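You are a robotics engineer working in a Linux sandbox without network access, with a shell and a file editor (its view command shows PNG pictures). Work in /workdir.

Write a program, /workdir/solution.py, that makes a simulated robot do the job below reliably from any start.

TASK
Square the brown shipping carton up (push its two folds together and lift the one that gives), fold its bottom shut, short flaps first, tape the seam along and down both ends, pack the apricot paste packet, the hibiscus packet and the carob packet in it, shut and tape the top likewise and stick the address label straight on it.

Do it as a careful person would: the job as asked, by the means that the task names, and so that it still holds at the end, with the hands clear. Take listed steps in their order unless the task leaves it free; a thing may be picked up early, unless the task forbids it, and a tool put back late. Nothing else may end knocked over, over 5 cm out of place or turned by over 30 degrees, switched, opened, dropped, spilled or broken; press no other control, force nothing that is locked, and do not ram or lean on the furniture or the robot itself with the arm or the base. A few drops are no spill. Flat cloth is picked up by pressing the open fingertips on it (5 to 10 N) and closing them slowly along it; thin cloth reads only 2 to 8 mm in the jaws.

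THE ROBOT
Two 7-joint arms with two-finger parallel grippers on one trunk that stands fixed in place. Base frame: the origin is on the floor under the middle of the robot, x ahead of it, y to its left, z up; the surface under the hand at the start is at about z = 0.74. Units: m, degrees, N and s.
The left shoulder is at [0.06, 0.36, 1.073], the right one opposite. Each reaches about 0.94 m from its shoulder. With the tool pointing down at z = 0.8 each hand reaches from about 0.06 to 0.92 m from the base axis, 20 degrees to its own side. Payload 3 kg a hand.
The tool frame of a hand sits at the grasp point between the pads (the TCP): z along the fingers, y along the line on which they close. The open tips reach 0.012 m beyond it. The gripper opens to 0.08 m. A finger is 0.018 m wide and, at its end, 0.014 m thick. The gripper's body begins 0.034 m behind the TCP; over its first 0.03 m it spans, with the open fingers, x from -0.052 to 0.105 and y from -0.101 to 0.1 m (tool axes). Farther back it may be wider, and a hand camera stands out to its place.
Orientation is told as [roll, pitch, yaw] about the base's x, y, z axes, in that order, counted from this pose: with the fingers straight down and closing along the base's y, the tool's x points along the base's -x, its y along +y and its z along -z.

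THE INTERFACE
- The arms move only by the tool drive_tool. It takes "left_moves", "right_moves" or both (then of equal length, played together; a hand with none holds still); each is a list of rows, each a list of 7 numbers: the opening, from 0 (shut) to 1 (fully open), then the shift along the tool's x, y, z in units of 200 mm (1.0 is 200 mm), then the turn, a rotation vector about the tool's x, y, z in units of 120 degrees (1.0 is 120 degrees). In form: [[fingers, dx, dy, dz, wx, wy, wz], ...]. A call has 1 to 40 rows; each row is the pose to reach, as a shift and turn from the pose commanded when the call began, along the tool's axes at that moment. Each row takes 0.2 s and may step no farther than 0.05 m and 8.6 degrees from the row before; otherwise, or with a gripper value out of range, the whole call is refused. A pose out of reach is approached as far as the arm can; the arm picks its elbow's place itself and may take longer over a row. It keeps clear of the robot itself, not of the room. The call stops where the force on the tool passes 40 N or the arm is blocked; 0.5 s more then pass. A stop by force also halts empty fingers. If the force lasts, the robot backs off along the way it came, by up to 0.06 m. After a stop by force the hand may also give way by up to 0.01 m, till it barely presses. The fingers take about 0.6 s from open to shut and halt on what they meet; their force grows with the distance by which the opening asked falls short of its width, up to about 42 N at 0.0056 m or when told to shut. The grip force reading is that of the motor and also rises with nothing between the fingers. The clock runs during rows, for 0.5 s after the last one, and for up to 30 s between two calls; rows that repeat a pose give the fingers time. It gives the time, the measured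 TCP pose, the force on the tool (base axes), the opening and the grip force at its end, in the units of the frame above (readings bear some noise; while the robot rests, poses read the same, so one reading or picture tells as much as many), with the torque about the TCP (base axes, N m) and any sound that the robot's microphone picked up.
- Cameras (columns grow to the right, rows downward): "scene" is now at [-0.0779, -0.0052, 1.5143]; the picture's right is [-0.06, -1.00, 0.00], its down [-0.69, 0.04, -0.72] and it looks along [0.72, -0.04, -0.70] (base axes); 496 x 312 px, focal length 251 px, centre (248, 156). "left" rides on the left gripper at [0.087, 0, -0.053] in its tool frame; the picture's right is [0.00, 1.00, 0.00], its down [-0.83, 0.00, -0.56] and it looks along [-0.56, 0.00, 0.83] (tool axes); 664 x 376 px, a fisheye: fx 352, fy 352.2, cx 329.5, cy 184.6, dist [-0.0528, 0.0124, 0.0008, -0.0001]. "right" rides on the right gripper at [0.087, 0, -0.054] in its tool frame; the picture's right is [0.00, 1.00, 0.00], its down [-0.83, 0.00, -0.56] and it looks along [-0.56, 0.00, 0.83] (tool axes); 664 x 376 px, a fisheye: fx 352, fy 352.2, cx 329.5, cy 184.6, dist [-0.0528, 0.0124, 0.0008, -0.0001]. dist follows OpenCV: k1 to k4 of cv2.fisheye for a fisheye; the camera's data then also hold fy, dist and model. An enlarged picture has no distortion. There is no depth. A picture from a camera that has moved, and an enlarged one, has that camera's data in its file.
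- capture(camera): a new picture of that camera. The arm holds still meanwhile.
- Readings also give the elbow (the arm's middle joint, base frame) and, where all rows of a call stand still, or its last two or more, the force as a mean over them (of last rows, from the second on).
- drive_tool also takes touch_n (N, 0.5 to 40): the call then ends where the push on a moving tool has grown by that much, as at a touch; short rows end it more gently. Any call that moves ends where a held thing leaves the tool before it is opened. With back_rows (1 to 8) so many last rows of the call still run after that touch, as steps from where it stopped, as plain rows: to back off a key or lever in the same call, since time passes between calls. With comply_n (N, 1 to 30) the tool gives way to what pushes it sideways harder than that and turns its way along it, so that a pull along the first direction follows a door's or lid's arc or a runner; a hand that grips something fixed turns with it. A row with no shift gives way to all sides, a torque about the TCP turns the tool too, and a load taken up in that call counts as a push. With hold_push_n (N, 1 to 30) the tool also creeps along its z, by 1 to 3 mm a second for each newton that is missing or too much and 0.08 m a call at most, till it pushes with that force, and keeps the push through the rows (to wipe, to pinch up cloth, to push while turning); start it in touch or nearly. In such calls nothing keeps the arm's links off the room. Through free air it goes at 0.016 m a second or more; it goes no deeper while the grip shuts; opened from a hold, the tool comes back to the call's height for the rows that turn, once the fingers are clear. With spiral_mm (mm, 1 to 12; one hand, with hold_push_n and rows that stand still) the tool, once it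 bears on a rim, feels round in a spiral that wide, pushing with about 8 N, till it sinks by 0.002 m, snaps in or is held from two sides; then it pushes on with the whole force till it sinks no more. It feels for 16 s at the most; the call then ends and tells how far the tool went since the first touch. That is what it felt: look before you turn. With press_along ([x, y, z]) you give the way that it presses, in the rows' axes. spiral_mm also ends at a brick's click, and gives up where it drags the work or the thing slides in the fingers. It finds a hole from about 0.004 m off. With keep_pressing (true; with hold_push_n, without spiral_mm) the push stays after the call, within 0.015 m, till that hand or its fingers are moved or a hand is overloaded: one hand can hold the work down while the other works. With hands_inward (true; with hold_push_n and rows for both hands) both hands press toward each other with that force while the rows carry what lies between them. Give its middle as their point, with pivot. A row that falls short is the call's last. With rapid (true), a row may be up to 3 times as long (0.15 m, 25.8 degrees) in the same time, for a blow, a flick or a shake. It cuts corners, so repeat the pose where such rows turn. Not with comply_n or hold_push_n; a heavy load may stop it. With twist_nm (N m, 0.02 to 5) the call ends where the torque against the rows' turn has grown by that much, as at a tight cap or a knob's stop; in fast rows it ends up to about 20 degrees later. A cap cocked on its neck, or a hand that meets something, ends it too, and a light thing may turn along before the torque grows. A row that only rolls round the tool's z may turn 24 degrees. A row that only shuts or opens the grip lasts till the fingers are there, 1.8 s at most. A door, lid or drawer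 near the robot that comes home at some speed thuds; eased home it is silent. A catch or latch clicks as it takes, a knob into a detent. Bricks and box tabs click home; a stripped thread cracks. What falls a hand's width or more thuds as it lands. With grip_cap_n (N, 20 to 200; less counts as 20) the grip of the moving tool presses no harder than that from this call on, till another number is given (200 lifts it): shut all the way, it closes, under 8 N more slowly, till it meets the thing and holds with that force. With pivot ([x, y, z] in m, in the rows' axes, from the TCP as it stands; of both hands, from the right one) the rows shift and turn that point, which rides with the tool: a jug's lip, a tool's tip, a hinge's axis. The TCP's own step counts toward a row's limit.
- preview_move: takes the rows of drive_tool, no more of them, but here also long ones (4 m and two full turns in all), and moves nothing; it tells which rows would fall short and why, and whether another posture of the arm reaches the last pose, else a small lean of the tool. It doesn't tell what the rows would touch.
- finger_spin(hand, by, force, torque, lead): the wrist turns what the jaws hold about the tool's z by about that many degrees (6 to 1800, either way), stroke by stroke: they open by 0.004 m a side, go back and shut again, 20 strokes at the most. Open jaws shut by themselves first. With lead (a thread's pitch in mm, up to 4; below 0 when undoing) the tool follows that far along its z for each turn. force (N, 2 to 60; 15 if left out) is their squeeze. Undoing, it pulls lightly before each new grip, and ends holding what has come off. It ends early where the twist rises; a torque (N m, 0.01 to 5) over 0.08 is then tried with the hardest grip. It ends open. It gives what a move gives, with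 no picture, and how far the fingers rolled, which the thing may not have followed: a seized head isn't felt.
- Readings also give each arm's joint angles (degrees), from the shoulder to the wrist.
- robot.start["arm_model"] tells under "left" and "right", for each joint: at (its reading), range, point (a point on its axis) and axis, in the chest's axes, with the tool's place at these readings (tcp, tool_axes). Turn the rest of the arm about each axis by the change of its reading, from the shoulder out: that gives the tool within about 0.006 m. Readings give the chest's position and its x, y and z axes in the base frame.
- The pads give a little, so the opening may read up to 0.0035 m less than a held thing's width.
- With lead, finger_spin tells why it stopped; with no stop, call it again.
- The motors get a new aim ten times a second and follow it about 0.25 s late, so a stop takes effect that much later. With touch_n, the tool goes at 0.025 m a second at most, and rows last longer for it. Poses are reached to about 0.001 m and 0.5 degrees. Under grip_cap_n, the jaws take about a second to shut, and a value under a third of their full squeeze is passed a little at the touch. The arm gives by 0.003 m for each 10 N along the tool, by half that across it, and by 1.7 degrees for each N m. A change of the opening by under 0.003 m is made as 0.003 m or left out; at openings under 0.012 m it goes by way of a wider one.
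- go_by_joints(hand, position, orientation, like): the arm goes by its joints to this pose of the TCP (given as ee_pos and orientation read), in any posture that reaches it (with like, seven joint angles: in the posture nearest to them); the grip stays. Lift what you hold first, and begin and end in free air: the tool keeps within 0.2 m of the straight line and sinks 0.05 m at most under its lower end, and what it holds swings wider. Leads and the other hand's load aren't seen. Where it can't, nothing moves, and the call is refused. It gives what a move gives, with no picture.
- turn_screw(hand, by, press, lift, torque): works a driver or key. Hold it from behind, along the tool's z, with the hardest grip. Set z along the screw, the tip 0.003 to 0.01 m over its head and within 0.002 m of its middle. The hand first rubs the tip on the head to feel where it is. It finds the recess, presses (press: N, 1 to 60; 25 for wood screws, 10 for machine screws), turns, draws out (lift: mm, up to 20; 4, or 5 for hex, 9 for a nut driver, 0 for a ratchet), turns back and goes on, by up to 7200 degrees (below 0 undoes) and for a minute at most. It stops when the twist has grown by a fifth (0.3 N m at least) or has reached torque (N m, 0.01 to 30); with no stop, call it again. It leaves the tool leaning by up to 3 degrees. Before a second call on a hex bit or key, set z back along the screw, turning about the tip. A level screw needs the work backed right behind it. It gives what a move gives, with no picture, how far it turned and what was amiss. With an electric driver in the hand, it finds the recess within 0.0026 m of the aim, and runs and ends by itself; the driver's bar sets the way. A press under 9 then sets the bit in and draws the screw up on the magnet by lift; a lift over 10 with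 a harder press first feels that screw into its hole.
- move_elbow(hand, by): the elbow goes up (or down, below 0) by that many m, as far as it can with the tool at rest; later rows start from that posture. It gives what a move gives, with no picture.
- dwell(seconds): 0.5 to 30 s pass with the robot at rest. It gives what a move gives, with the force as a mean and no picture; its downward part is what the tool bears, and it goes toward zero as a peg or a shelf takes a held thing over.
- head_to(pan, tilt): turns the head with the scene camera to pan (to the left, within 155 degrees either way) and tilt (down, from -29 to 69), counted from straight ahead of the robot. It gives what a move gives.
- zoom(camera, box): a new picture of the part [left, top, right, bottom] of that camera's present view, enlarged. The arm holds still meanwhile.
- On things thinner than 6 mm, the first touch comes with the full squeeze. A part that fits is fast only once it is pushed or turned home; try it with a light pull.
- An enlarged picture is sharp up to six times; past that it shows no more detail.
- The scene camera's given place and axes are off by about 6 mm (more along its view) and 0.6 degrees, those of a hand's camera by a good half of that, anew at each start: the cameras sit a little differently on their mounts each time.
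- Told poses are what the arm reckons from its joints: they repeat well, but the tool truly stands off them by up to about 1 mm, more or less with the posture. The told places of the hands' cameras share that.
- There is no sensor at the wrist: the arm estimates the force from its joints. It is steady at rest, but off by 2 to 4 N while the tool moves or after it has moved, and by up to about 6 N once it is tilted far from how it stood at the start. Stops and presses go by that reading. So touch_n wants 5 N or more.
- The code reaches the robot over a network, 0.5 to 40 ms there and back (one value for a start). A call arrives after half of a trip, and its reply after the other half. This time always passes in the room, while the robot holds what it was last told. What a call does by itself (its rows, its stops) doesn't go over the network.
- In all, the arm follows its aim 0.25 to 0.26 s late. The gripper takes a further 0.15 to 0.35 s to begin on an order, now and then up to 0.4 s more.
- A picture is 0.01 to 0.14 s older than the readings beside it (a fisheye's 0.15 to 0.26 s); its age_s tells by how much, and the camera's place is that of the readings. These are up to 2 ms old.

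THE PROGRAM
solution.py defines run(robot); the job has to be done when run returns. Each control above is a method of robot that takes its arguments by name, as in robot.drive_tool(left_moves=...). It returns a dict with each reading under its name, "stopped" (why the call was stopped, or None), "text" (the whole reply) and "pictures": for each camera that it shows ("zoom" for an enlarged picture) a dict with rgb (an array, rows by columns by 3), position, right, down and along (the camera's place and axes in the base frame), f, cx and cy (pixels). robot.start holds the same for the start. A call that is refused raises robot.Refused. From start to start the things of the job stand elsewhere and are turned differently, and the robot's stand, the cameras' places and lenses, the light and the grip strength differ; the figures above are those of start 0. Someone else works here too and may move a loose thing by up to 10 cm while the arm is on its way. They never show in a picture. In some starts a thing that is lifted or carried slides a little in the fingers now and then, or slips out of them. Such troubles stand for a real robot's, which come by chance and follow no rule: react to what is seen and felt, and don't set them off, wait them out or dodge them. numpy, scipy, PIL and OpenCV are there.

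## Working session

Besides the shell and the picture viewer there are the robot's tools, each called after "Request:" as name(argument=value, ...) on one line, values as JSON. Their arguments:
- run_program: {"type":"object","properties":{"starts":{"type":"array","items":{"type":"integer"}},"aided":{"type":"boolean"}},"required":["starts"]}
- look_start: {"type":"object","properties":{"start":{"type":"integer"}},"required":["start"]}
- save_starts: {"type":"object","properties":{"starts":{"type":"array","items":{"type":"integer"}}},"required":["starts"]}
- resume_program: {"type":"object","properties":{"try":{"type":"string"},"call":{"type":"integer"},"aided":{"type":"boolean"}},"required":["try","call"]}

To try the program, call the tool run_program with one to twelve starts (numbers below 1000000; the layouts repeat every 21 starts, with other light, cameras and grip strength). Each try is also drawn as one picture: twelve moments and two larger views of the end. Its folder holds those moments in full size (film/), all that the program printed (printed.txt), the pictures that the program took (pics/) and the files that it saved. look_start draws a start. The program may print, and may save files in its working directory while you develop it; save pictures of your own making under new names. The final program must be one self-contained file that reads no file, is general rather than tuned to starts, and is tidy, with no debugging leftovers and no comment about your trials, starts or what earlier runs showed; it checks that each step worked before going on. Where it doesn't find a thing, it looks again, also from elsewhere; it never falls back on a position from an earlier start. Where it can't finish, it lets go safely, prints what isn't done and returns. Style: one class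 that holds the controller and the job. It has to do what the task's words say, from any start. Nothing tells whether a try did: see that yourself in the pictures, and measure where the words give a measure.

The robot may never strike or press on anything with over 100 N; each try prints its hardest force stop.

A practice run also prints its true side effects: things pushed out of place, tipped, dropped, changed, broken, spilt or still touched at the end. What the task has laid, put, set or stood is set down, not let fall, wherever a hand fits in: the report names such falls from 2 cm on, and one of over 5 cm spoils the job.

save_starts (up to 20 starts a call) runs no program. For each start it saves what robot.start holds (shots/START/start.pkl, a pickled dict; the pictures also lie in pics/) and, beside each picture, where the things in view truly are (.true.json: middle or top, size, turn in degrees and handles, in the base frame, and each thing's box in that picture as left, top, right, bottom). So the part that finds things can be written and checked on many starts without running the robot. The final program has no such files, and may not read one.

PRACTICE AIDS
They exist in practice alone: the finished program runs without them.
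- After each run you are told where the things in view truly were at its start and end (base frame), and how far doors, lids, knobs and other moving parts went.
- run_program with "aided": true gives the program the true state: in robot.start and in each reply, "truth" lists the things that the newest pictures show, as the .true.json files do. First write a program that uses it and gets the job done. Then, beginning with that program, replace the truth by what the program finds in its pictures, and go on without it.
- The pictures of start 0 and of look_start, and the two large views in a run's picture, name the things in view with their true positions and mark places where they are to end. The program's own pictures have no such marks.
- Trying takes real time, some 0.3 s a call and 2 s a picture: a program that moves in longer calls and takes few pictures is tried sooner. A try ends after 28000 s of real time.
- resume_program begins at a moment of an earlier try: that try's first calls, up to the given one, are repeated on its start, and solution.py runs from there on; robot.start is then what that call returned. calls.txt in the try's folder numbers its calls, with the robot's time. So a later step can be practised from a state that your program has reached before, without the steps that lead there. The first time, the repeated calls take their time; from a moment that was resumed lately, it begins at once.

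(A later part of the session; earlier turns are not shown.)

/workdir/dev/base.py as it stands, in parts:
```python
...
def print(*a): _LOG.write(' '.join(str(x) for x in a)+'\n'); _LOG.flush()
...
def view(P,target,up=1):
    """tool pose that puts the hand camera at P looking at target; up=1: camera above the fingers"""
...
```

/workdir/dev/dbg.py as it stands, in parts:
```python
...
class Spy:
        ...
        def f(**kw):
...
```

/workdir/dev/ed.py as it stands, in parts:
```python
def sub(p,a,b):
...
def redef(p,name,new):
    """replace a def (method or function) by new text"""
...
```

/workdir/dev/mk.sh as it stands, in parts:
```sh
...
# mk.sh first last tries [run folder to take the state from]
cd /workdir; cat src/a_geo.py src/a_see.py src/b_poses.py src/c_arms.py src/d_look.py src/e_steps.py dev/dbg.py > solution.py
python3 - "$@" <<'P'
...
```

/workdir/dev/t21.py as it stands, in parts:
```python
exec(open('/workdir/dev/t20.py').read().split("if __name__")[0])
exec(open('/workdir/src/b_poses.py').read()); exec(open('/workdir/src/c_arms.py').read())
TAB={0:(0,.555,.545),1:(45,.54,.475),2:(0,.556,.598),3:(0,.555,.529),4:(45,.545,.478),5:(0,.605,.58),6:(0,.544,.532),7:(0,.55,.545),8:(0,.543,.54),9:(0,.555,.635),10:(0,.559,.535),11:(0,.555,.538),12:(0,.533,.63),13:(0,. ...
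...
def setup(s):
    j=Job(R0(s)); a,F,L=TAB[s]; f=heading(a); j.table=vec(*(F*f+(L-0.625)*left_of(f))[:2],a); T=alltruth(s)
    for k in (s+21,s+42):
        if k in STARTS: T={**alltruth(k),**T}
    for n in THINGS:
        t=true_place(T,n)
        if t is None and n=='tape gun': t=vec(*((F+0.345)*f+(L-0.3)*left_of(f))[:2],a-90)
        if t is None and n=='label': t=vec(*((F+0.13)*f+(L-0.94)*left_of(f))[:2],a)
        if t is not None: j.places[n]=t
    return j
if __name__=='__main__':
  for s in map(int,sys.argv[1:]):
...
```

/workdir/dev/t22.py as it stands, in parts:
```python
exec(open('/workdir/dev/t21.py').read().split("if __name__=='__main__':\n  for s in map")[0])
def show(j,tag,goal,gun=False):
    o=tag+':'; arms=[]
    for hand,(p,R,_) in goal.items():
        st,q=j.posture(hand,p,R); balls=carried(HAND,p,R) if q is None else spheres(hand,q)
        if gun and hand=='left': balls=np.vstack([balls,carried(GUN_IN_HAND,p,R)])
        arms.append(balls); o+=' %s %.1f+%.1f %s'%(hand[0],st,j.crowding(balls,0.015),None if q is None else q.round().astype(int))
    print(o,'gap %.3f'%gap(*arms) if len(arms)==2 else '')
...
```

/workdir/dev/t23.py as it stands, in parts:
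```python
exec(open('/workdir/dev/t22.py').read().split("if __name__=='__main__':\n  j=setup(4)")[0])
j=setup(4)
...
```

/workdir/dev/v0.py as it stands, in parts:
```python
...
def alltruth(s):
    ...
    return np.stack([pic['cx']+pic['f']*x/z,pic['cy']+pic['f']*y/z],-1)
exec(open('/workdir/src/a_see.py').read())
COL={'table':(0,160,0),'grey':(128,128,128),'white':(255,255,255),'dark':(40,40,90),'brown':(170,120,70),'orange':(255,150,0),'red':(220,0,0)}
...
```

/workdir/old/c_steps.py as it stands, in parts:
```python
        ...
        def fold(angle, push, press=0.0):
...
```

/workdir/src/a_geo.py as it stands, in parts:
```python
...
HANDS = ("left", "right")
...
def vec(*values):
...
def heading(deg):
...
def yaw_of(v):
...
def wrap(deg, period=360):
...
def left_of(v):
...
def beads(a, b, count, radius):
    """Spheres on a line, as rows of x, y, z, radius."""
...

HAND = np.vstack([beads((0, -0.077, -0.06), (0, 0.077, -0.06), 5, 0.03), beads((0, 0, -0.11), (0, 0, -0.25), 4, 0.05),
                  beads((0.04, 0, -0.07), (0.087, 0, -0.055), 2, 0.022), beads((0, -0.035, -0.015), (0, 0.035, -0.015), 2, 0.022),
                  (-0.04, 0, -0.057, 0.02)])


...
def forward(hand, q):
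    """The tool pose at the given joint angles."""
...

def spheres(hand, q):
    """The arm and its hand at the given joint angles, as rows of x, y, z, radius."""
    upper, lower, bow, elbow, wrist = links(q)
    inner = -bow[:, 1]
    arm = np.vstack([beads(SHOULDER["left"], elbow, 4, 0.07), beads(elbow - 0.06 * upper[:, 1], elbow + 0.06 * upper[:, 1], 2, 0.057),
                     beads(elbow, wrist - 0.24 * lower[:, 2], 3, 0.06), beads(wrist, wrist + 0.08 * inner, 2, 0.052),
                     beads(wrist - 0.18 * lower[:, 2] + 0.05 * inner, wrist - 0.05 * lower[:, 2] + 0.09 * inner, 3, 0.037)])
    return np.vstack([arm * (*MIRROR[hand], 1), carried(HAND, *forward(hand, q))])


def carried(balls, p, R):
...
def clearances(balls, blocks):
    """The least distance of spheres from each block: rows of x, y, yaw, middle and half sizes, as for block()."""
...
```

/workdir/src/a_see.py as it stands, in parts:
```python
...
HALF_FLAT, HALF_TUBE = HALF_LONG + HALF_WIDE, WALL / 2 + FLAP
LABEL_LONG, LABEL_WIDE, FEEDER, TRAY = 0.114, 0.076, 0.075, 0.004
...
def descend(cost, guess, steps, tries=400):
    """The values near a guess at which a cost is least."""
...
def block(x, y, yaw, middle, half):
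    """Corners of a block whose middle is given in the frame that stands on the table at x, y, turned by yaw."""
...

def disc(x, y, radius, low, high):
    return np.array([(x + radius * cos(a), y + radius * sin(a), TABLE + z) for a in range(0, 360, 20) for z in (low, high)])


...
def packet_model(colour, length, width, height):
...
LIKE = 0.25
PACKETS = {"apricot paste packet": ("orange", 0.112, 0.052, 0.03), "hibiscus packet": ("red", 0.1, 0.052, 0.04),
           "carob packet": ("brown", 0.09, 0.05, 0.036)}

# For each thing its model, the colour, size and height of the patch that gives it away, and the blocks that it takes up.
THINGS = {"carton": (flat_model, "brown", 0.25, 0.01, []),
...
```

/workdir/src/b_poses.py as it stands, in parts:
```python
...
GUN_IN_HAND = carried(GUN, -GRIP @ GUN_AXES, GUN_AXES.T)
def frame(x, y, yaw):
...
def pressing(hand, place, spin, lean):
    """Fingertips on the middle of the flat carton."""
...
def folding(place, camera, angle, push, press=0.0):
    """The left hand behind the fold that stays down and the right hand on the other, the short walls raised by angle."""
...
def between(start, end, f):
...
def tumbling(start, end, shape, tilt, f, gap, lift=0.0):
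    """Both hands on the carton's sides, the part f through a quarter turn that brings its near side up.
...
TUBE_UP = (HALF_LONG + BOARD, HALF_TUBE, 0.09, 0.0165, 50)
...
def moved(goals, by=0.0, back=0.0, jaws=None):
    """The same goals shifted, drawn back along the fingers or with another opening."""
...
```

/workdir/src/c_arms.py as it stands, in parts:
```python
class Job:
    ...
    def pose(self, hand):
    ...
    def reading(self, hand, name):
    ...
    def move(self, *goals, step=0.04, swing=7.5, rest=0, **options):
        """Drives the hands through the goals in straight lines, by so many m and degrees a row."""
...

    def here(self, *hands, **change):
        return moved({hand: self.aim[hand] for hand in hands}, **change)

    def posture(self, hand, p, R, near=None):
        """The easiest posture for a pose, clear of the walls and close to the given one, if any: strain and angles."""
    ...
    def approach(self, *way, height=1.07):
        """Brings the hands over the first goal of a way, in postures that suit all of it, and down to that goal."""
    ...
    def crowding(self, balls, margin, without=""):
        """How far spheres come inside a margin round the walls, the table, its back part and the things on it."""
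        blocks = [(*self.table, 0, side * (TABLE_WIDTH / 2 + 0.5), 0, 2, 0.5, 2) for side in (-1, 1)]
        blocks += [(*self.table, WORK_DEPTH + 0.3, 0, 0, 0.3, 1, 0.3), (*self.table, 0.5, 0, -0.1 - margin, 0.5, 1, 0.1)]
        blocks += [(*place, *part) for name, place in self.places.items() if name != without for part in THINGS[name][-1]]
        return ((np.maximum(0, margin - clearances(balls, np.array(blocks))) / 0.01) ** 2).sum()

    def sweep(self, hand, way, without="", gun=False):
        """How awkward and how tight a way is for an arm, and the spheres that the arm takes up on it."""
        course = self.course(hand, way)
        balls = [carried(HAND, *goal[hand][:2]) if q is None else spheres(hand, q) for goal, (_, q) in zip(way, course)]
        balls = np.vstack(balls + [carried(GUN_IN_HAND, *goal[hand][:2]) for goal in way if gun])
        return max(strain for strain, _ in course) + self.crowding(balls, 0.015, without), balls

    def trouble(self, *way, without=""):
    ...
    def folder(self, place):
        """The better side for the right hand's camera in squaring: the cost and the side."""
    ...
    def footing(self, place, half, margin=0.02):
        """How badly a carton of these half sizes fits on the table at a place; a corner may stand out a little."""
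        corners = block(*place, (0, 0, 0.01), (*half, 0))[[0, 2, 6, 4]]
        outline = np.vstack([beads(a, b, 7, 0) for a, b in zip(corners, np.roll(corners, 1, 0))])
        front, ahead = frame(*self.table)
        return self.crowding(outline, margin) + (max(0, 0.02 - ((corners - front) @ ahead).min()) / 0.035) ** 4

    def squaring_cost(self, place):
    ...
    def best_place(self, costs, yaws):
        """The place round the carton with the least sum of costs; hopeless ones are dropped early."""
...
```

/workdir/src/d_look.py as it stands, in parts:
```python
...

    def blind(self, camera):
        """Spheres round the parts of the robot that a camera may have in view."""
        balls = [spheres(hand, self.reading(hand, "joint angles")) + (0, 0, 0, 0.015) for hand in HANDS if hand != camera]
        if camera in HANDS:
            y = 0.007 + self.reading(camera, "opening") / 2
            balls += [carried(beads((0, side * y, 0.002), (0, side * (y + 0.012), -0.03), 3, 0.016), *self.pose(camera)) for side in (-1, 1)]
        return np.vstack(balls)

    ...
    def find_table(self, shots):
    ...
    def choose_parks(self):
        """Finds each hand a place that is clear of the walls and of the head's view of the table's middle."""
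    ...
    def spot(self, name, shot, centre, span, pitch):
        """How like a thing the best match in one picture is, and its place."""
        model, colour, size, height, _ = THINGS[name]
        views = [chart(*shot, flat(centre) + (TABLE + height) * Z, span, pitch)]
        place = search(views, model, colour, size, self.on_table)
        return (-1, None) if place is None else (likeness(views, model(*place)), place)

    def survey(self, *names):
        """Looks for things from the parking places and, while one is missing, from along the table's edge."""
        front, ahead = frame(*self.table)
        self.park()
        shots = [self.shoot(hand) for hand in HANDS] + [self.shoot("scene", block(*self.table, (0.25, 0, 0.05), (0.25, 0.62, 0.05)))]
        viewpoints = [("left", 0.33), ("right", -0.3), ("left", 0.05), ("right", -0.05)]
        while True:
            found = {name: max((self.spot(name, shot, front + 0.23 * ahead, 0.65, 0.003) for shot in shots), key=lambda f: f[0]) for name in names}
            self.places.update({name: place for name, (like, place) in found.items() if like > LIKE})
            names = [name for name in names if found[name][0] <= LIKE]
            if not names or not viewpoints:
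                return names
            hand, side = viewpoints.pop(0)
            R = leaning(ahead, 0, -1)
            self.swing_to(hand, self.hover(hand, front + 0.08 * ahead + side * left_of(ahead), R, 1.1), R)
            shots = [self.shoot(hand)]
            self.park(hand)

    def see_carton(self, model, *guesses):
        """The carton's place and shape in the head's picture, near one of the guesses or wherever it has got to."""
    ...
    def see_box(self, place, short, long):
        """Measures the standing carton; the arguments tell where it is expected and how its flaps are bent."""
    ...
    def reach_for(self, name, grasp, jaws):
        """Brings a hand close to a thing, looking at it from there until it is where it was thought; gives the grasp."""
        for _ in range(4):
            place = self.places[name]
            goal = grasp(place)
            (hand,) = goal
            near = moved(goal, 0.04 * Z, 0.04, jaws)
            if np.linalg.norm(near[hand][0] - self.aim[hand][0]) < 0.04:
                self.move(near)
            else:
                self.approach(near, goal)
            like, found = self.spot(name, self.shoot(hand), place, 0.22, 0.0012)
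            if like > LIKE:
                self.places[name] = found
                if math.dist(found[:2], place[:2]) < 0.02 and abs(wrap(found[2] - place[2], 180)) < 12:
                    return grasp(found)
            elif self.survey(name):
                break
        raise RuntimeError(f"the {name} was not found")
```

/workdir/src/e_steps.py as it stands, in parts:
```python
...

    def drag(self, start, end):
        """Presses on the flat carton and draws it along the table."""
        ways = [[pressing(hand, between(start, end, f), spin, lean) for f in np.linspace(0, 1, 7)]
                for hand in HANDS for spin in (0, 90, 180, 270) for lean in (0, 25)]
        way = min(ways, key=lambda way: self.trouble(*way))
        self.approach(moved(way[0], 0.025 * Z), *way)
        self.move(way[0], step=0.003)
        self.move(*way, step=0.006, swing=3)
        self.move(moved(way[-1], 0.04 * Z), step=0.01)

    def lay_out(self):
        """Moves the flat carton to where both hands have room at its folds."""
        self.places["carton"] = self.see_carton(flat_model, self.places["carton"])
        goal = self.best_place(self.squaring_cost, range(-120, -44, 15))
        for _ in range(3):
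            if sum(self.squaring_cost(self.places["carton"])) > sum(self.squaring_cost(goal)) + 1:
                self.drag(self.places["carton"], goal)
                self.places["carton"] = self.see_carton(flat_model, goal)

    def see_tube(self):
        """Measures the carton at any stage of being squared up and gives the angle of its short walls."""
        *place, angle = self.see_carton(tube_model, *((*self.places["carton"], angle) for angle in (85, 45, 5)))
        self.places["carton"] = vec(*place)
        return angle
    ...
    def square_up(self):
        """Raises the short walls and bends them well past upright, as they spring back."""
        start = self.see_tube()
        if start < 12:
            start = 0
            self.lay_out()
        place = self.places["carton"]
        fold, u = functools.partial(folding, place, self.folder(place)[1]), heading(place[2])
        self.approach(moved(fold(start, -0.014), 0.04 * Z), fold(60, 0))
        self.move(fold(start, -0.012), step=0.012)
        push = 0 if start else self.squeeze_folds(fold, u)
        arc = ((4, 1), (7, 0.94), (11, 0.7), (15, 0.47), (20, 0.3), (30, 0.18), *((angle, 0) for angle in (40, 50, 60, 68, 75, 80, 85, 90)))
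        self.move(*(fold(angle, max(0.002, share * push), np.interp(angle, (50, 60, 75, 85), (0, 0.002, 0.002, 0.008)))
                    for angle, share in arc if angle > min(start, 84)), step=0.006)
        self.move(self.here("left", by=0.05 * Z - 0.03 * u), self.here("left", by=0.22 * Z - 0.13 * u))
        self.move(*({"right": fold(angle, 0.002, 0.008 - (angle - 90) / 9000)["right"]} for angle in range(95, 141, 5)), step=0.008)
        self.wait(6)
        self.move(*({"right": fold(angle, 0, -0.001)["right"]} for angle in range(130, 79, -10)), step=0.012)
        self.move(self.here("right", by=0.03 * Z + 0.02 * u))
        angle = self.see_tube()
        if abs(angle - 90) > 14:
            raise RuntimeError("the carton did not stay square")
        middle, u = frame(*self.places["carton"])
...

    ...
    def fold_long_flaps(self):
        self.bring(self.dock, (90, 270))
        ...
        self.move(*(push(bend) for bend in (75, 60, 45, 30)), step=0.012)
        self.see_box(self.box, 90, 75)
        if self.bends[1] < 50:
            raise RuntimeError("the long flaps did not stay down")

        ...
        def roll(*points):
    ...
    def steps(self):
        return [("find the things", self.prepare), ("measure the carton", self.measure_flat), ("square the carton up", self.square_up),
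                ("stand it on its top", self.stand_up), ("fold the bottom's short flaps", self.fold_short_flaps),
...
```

```bash
cd /workdir && python3 - <<'E'
exec(open('/workdir/dev/ed.py').read())
sub('src/a_geo.py','''HAND = np.vstack([beads((0, -0.077, -0.06), (0, 0.077, -0.06), 5, 0.03), beads((0, 0, -0.11), (0, 0, -0.25), 4, 0.05),
                  beads((0.04, 0, -0.07), (0.087, 0, -0.055), 2, 0.022), beads((0, -0.035, -0.015), (0, 0.035, -0.015), 2, 0.022),
                  (-0.04, 0, -0.057, 0.02)])
''','''PALM = np.vstack([beads((0, -0.077, -0.06), (0, 0.077, -0.06), 5, 0.03), beads((0, 0, -0.11), (0, 0, -0.25), 4, 0.05),
                  beads((0.04, 0, -0.07), (0.087, 0, -0.055), 2, 0.022), (-0.04, 0, -0.057, 0.02)])


def fingers(jaws):
    return np.array([(0, side * (0.04 * jaws + y), z, radius) for side in (-1, 1)
                     for y, z, radius in ((0.007, 0.002, 0.011), (0.013, -0.014, 0.013), (0.019, -0.03, 0.016))])
''')
sub('src/a_geo.py','def spheres(hand, q):','def spheres(hand, q, jaws):')
sub('src/a_geo.py','carried(HAND, *forward(hand, q))','carried(np.vstack([PALM, fingers(jaws)]), *forward(hand, q))')
sub('src/c_arms.py','carried(HAND, *goal[hand][:2]) if q is None else spheres(hand, q)','carried(PALM, *goal[hand][:2]) if q is None else spheres(hand, q, goal[hand][2])')
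sub('src/c_arms.py','for part in THINGS[name][-1]]','for part in BULK.get(name, ())]')
s=open('/workdir/src/a_see.py').read(); s=s[:s.index('# For each thing its model')]
s+='''# For each thing its model and the colour, size and height of the patch that gives it away.
THINGS = {"carton": (flat_model, "brown", 0.25, 0.01), "label": (label_model, "grey", 0.08, FEEDER), "tape gun": (gun_model, "red", 0.07, 0.058),
          **{name: (packet_model(colour, *size), colour, 0.06, size[2]) for name, (colour, *size) in PACKETS.items()}}

# The blocks that things take up.
BULK = {"label": [(0.028, 0, 0, 0.057, 0.06, FEEDER), (0, 0, FEEDER, 0.057, 0.042, 0)], "tray": [(0, 0, 0, 0.135, 0.075, 0.012)],
        "tape gun": [(0.03, -0.008, 0, 0.087, 0.062, 0.058), (-0.12, -0.022, 0, 0.07, 0.011, 0.044)],
        **{name: [(0, 0, 0, length / 2, width / 2, TRAY + height)] for name, (_, length, width, height) in PACKETS.items()}}
'''
open('/workdir/src/a_see.py','w').write(s)
sub('src/d_look.py','model, colour, size, height, _ = THINGS','model, colour, size, height = THINGS')
redef('src/d_look.py','blind','''
    def blind(self, camera):
        """Spheres round the parts of the robot that a camera may have in view."""
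        return np.vstack([carried(fingers(self.aim[hand][2]), *self.pose(hand)) + (0, 0, 0, 0.004) if hand == camera else
                          spheres(hand, self.reading(hand, "joint angles"), self.aim[hand][2]) + (0, 0, 0, 0.015) for hand in HANDS])
''')
sub('src/d_look.py','''            found = {name: max((self.spot(name, shot, front + 0.23 * ahead, 0.65, 0.003) for shot in shots), key=lambda f: f[0]) for name in names}
            self.places.update({name: place for name, (like, place) in found.items() if like > LIKE})
            names = [name for name in names if found[name][0] <= LIKE]
            if not names or not viewpoints:
                return names
''','''            for name in list(names):
                sightings = [self.spot(name, shot, front + 0.23 * ahead, 0.65, 0.003) for shot in shots]
                best, place = max(sightings, key=lambda sighting: sighting[0])
                if best > LIKE:
                    near = [other for like, other in sightings if like > 0.7 * best and math.dist(other[:2], place[:2]) < 0.03]
                    self.places[name] = vec(*np.mean(near, 0)[:2], place[2])
                    names = [other for other in names if other != name]
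            if not names:
                return
            if not viewpoints:
                raise RuntimeError("not found: " + ", ".join(names))
''')
sub('src/d_look.py','''            elif self.survey(name):
                break
        raise RuntimeError(f"the {name} was not found")''','''            else:
                self.survey(name)
        raise RuntimeError(f"the {name} was not where it had been seen")''')
redef('src/e_steps.py','prepare','''
    def find_carton(self):
        self.find_table([(picture, self.tint[camera], self.blind(camera), None) for camera, picture in self.robot.start["pictures"].items()])
        self.choose_parks()
        self.survey("carton")

    def find_things(self):
        """Finds the rest, the tray being under the packets, and chooses the places for the work."""
        self.survey("label", "tape gun", *PACKETS)
        a, b = max(itertools.combinations([self.places[name] for name in PACKETS], 2), key=lambda ends: math.dist(ends[0][:2], ends[1][:2]))
        self.places["tray"] = vec(*(a + b)[:2] / 2, yaw_of(b - a))
        self.bench = self.best_place(self.bench_cost, (90, 105, 75, 120))
        self.dock = self.best_place(self.dock_cost, (25, 10, 40))
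''')
sub('src/e_steps.py','''[("find the things", self.prepare), ("measure the carton", self.measure_flat), ("square the carton up", self.square_up),''',
'''[("find the carton", self.find_carton), ("measure the carton", self.measure_flat),
                ("find the other things", self.find_things), ("square the carton up", self.square_up),''')
sub('src/e_steps.py','''        self.see_box(self.box, 90, 75)
        if self.bends[1] < 50:''','''        self.see_box(self.box, 90, 50)
        if self.bends[1] < 35:''')
redef('src/e_steps.py','drag','''
    def drag(self, start, end):
        """Presses on the flat carton and draws it along the table, turning it where there is room for that."""
        def route(via):
            stops = [start, vec(*via, start[2]), vec(*via, end[2]), end]
            return [start] + [between(a, b, f) for a, b in zip(stops, stops[1:]) for f in (0.2, 0.4, 0.6, 0.8, 1)]

        def cost(*via):
            return (sum(self.crowding(outline(place, (HALF_FLAT, HALF_TUBE)), 0.015) for place in route(via))
                    + (math.dist(start[:2], via) ** 2 + math.dist(via, end[:2]) ** 2) / 0.05 ** 2)

        places = route(descend(cost, (start + end)[:2] / 2, (0.03, 0.03), 40))
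        ways = [[pressing(hand, place, spin, lean) for place in places] for hand in HANDS for spin in (0, 90, 180, 270) for lean in (0, 25)]
        way = min(ways, key=lambda way: self.trouble(*way))
        self.approach(moved(way[0], 0.025 * Z), *way)
        self.move(way[0], step=0.003)
        self.move(*way, step=0.006, swing=3)
        self.move(moved(way[-1], 0.04 * Z), step=0.01)
''')
redef('src/e_steps.py','lay_out','''
    def lay_out(self):
        """Moves the flat carton to where both hands have room at its folds."""
        self.places["carton"] = self.see_carton(flat_model, self.places["carton"])
        goal = self.best_place(self.squaring_cost, range(-120, -44, 15))
        for _ in range(4):
            place = self.places["carton"]
            if sum(self.squaring_cost(place)) < sum(self.squaring_cost(goal)) + 1.5 or (math.dist(place[:2], goal[:2]) < 0.006 and abs(wrap(place - goal)[2]) < 3):
                return
            self.drag(place, goal)
            self.places["carton"] = self.see_carton(flat_model, goal, between(place, goal, 0.5), place)
        raise RuntimeError("the flat carton did not come along")
''')
sub('src/e_steps.py','''        self.move(fold(start, -0.012), step=0.012)
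''','''        self.lower(fold(start, -0.012))
''')
sub('src/c_arms.py','''    def here(self, *hands''','''    def lower(self, goal):
        """Goes the last bit to a goal slowly, and back if a hand comes down on something."""
        before, free = self.here(*goal), {hand: self.reading(hand, "wrist_force") for hand in goal}
        self.move(goal, step=0.008)
        if max((self.reading(hand, "wrist_force") - free[hand])[2] for hand in goal) > 10:
            self.move(before, step=0.01)
            raise RuntimeError("a hand came down on something")

    def here(self, *hands''')
sub('src/c_arms.py','''        corners = block(*place, (0, 0, 0.01), (*half, 0))[[0, 2, 6, 4]]
        outline = np.vstack([beads(a, b, 7, 0) for a, b in zip(corners, np.roll(corners, 1, 0))])
        front, ahead = frame(*self.table)
        return self.crowding(outline, margin) + (max(0, 0.02 - ((corners - front) @ ahead).min()) / 0.035) ** 4''',
'''        edge, (front, ahead) = outline(place, half), frame(*self.table)
        return self.crowding(edge, margin) + (max(0, 0.02 - ((edge[:, :3] - front) @ ahead).min()) / 0.035) ** 4''')
sub('src/a_see.py','''def disc(''','''def outline(place, half):
    """Points round a rectangle just over the table, as spheres of no size."""
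    corners = block(*place, (0, 0, 0.01), (*half, 0))[[0, 2, 6, 4]]
    return np.vstack([beads(a, b, 9, 0) for a, b in zip(corners, np.roll(corners, 1, 0))])


def disc(''')
sub('dev/t21.py','''    return j
''','''    a,b=j.places['apricot paste packet'],j.places['carob packet']; j.places['tray']=vec(*(a+b)[:2]/2,yaw_of(b-a))
    return j
''')
sub('dev/t22.py','carried(HAND,p,R) if q is None else spheres(hand,q)','carried(PALM,p,R) if q is None else spheres(hand,q,goal[hand][2])')
E
cat dev/t20.py | head -12; (python3 dev/t21.py 2 9 1 > tmp/p1.txt &  python3 dev/t21.py 4 16 0 > tmp/p2.txt; wait); cat tmp/p1.txt tmp/p2.txt
```

```text
exec(open('/workdir/dev/v0.py').read())
def true_place(T,name):
    k={'carton':'C','label':'address label','tape gun':'red tape gun'}.get(name,name)
    if k not in T: return None
    c=vec(*T[k]['centre']); y=T[k]['yaw']; a=heading(y)
    if name=='carton': c=c+0.07*a
    if name=='label': y+=90
    if name=='tape gun': c=c+0.037*a+0.006*left_of(a)
    return vec(c[0],c[1],y)
if __name__=='__main__':
  ims=[]
  for s in STARTS:
2 flat (0.754 -0.067 -89)0+0+36+13 -> (0.805 -0.050 -78)1+0+7+1 1 B (0.701 -0.035 90)0+0+0+2 D (0.682 0.010 24)0+0+0+0+0+1 16s
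9 flat (0.676 -0.056 -103)0+2+30+3 -> (0.722 -0.007 -118)1+2+7+1 -1 B (0.675 -0.026 93)0+0+0+0 D (0.680 0.041 23)0+0+0+0+0+1 17s
1 flat (0.680 0.391 55)0+0+125+188 -> (0.655 0.332 -120)3+6+2+11 -1 B (0.603 0.336 93)0+0+0+2 D (0.597 0.302 16)6+9+2+2+0+2 12s
4 flat (0.611 0.386 -45)0+0+88+49 -> (0.641 0.345 -122)1+8+2+11 -1 B (0.625 0.317 92)0+0+0+1 D (0.575 0.325 15)8+7+3+2+0+2 12s
16 flat (0.637 0.338 -44)0+0+100+53 -> (0.672 0.318 -120)1+10+2+13 -1 B (0.629 0.320 91)0+0+0+1 D (0.598 0.314 17)6+7+3+2+0+2 12s
0 flat (0.694 -0.032 -85)0+0+0+0 -> (0.698 -0.047 -83)0+0+0+0 -1 B (0.681 -0.001 91)0+0+0+0 D (0.687 0.023 25)0+0+0+0+0+0 16s
```

```bash
cd /workdir && cat > dev/t30.py <<'E'
exec(open('/workdir/dev/t22.py').read().split("if __name__=='__main__':\n  j=setup(4)")[0])
def near(j,balls):
    out=[]
    for n,p in j.places.items():
        if n in BULK:
            c=clearances(balls,np.array([(*p,*b) for b in BULK[n]])).min()
            if c<0.02: out.append('%s %.0f'%(n[:5],1000*c))
    return out
def show2(j,tag,goal,gun=False):
    o=tag+':'
    for hand,(p,R,jw) in goal.items():
        st,q=j.posture(hand,p,R); balls=carried(PALM,p,R) if q is None else spheres(hand,q,jw)
        if gun and hand=='left': balls=np.vstack([balls,carried(GUN_IN_HAND,p,R)])
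        o+=' %s %.1f+%.1f %s %s'%(hand[0],st,j.crowding(balls,0.015),None if q is None else q.round().astype(int),near(j,balls))
    print(o)
if __name__=='__main__':
  for s,place,bench in ((2,vec(0.805,-0.05,-78),vec(.701,-.035,90)),(9,vec(0.722,-0.007,-118),vec(.675,-.026,93)),(4,vec(0.641,0.345,-122),vec(.625,.317,92))):
    j=setup(s); cam=j.folder(place)[1]; print(s,cam,{k:v.round(2).tolist() for k,v in j.places.items() if k in('label','tray','tape gun')})
    for a in (0,60,135): show2(j,'fold%d'%a,folding(place,cam,a,-0.01*(a==0)))
    middle,u=frame(*place); tube=vec(*(middle+0.01*u)[:2],place[2]+180); print('outline',near(j,outline(place,(HALF_FLAT,HALF_TUBE))),'front',((outline(place,(HALF_FLAT,HALF_TUBE))[:,:3]-j.table)@heading(j.table[2])).min())
    if s==4:
      for tilt in (35,50):
        for f in (0,.25,.5,.75,1): show2(j,'tumble%d %.2f'%(tilt,f),tumbling(tube,bench,TUBE_UP,tilt,f,0.015))
E
python3 dev/t30.py
```

```text
2 1 {'label': [0.7, -0.33, -24.0], 'tape gun': [0.88, 0.31, -93.0], 'tray': [0.67, 0.27, -85.29]}
fold0: l 0.0+3.6 [ 17  59   1  74  -1  47 -60] ['tape  15', 'hibis 20', 'carob 16', 'tray -4'] r 1.2+2.6 [ 7 79 -1 36 10 66 81] ['label -1']
fold60: l 0.0+0.3 [ 20  64   1  68  20  41 -72] ['carob 14', 'tray 10'] r 0.2+0.0 [ 5 63  4 47  4 70 84] []
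fold135: l 0.0+20.2 [ 15  55   0  84  37  36 -93] ['tape  -13', 'hibis -2', 'carob -3', 'tray -9'] r 0.2+0.0 [14 68  1 46 37 69 78] []
outline [] front 0.0947486682184685
9 -1 {'label': [0.71, -0.32, 14.0], 'tape gun': [0.9, 0.34, -90.0], 'tray': [0.69, 0.31, -99.79]}
fold0: l 0.0+7.3 [  13   70    3   54   -4   56 -102] ['tape  -12', 'carob 16'] r 0.1+0.1 [ 21  38  -3 118  22  20 -63] ['label 12']
fold60: l 0.0+0.0 [  17   69    0   56   18   60 -111] ['tape  13'] r 0.0+0.0 [ 13  23   4 120   7  32 -51] []
fold135: l 61.4+39.4 None ['tape  -48'] r 0.0+0.0 [ 29  42  -1  97  60  22 -87] []
outline ['carob -7', 'tray -2'] front -0.02155270842703161
4 -1 {'label': [0.82, 0.17, 32.0], 'tape gun': [0.48, 0.8, -59.0], 'tray': [0.33, 0.65, -47.86]}
fold0: l 0.0+0.1 [ -12   53   -1   87    1   40 -135] [] r 0.1+0.0 [45 52  3 89 -2 31 -9] []
fold60: l 0.0+0.0 [  -8   49   -2   91   17   52 -144] [] r 0.1+0.0 [45 41  4 90 -1 42 -9] []
fold135: l 0.0+25.6 [ -15   66   -4   60   19   73 -147] [] r 1.5+0.0 [ 48  79   4  34   3  32 -12] []
outline [] front -0.04541407713591604
tumble35 0.00: l 0.0+23.2 [ -23   56    2   75   48   87 -180] [] r 0.1+0.0 [  42   49    8   88 -134   22   96] []
tumble35 0.25: l 0.0+14.3 [ -18   48   -3   80   42   88 -156] [] r 0.6+0.0 [  65   48  -17   88  121   12 -129] []
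tumble35 0.50: l 0.0+15.6 [ -16   48   -6   77   38   96 -132] [] r 0.1+0.0 [ 32  44  14  91  75  24 -96] []
tumble35 0.75: l 0.0+26.4 [ -20   52   -1   71   33  105 -108] [] r 0.1+0.0 [ 38  52  -5  75  74  60 -78] []
tumble35 1.00: l 0.0+36.0 [-22  61   0  64  36 115 -87] [] r 61.1+0.0 None ['label 14']
tumble50 0.00: l 0.4+16.9 [ -34   57   14   79   47   82 -192] [] r 0.1+0.0 [  45   48    7   92 -133   35   87] []
tumble50 0.25: l 0.0+5.4 [ -23   45    1   87   49   82 -171] [] r 0.6+0.0 [  23   50   25   85 -142   10   90] []
tumble50 0.50: l 0.0+3.5 [ -16   42   -6   87   44   86 -147] [] r 0.3+0.0 [  61   44  -19   91  102   27 -114] []
tumble50 0.75: l 0.0+7.6 [ -18   44   -4   84   39   93 -123] [] r 0.1+0.0 [ 38  48   0  82  72  46 -90] []
tumble50 1.00: l 0.0+15.3 [ -20   51   -4   78   38  102 -102] [] r 0.2+0.0 [ 35  69  -8  50  71  78 -69] ['label 15']
```

```bash
cd /workdir && cat > dev/t31.py <<'E'
exec(open('/workdir/dev/t21.py').read().split("if __name__=='__main__':\n  for s in map")[0])
seen=set()
for s in STARTS:
    T=alltruth(s); a,F,L=TAB[s%21]; f=heading(a)
    for k,t in T.items():
        if not k.startswith('C') and k not in PACKETS and k not in('packet tray','address label','label feeder','red tape gun'):
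            c=vec(*t.get('centre',t.get('top'))); print(s,k,'depth %.3f side %.3f z %.3f'%(c@f-F,c@left_of(f)-(L-0.625),c[2]),t.get('size'),wrap(t.get('yaw',0)-a),t.get('tilt'))
E
python3 dev/t31.py | head -30
```

```text
(no output)
```

```bash
cd /workdir; ls; ls src dev; wc -l src/*.py; cat dev/mk.sh
```

```text
dev
old
pics
runs
shots
solution.py
src
start0
tmp
dev:
base.py
dbg.py
e1.py
e2.py
e3.py
e4.py
e5.py
e6.py
e7.py
e8.py
e9.py
ed.py
f1.py
f10.py
f11.py
f2.py
f3.py
f4.py
f5.py
f6.py
f7.py
f8.py
f9.py
kin.py
last.sh
lay.py
lg.sh
mk.sh
model.py
mont.py
out.sh
sum.sh
t1.py
t10.py
t11.py
t12.py
t13.py
t14.py
t15.py
t16.py
t17.py
t18.py
t19.py
t2.py
t20.py
t21.py
t22.py
t23.py
t24.py
t25.py
t26.py
t27.py
t28.py
t29.py
t3.py
t30.py
t31.py
t4.py
t5.py
t6.py
t7.py
t8.py
t9.py
v0.py
v1.py
v2.py
vis.py

src:
a_geo.py
a_see.py
b_poses.py
c_arms.py
d_look.py
e_steps.py
  170 src/a_geo.py
  208 src/a_see.py
  154 src/b_poses.py
  208 src/c_arms.py
  136 src/d_look.py
  357 src/e_steps.py
 1233 total
#!/bin/bash
# mk.sh first last tries [run folder to take the state from]
cd /workdir; cat src/a_geo.py src/a_see.py src/b_poses.py src/c_arms.py src/d_look.py src/e_steps.py dev/dbg.py > solution.py
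python3 - "$@" <<'P'
import sys,pickle,base64,zlib
first,last,tries=map(int,sys.argv[1:4]); s='\ndef run(robot):\n    j=Dev(robot)\n'
if len(sys.argv)>4:
    d=pickle.load(open('%s/state%02d.pkl'%(sys.argv[4],first),'rb')); print('resume at call',d['n'])
    s+='    import base64,zlib; d=pickle.loads(zlib.decompress(base64.b64decode(%r))); j.robot.n=d.pop("n"); j.__dict__.update(d)\n'%base64.b64encode(zlib.compress(pickle.dumps({**d,'head':{**d['head'],'rgb':0*d['head']['rgb']}})))
open('solution.py','a').write(s+'    j.drive(%d,%d,%d)\n'%(first,last,tries))
P
python3 -m pyflakes solution.py 2>/dev/null; python3 -c "import ast;ast.parse(open('solution.py').read())"
```

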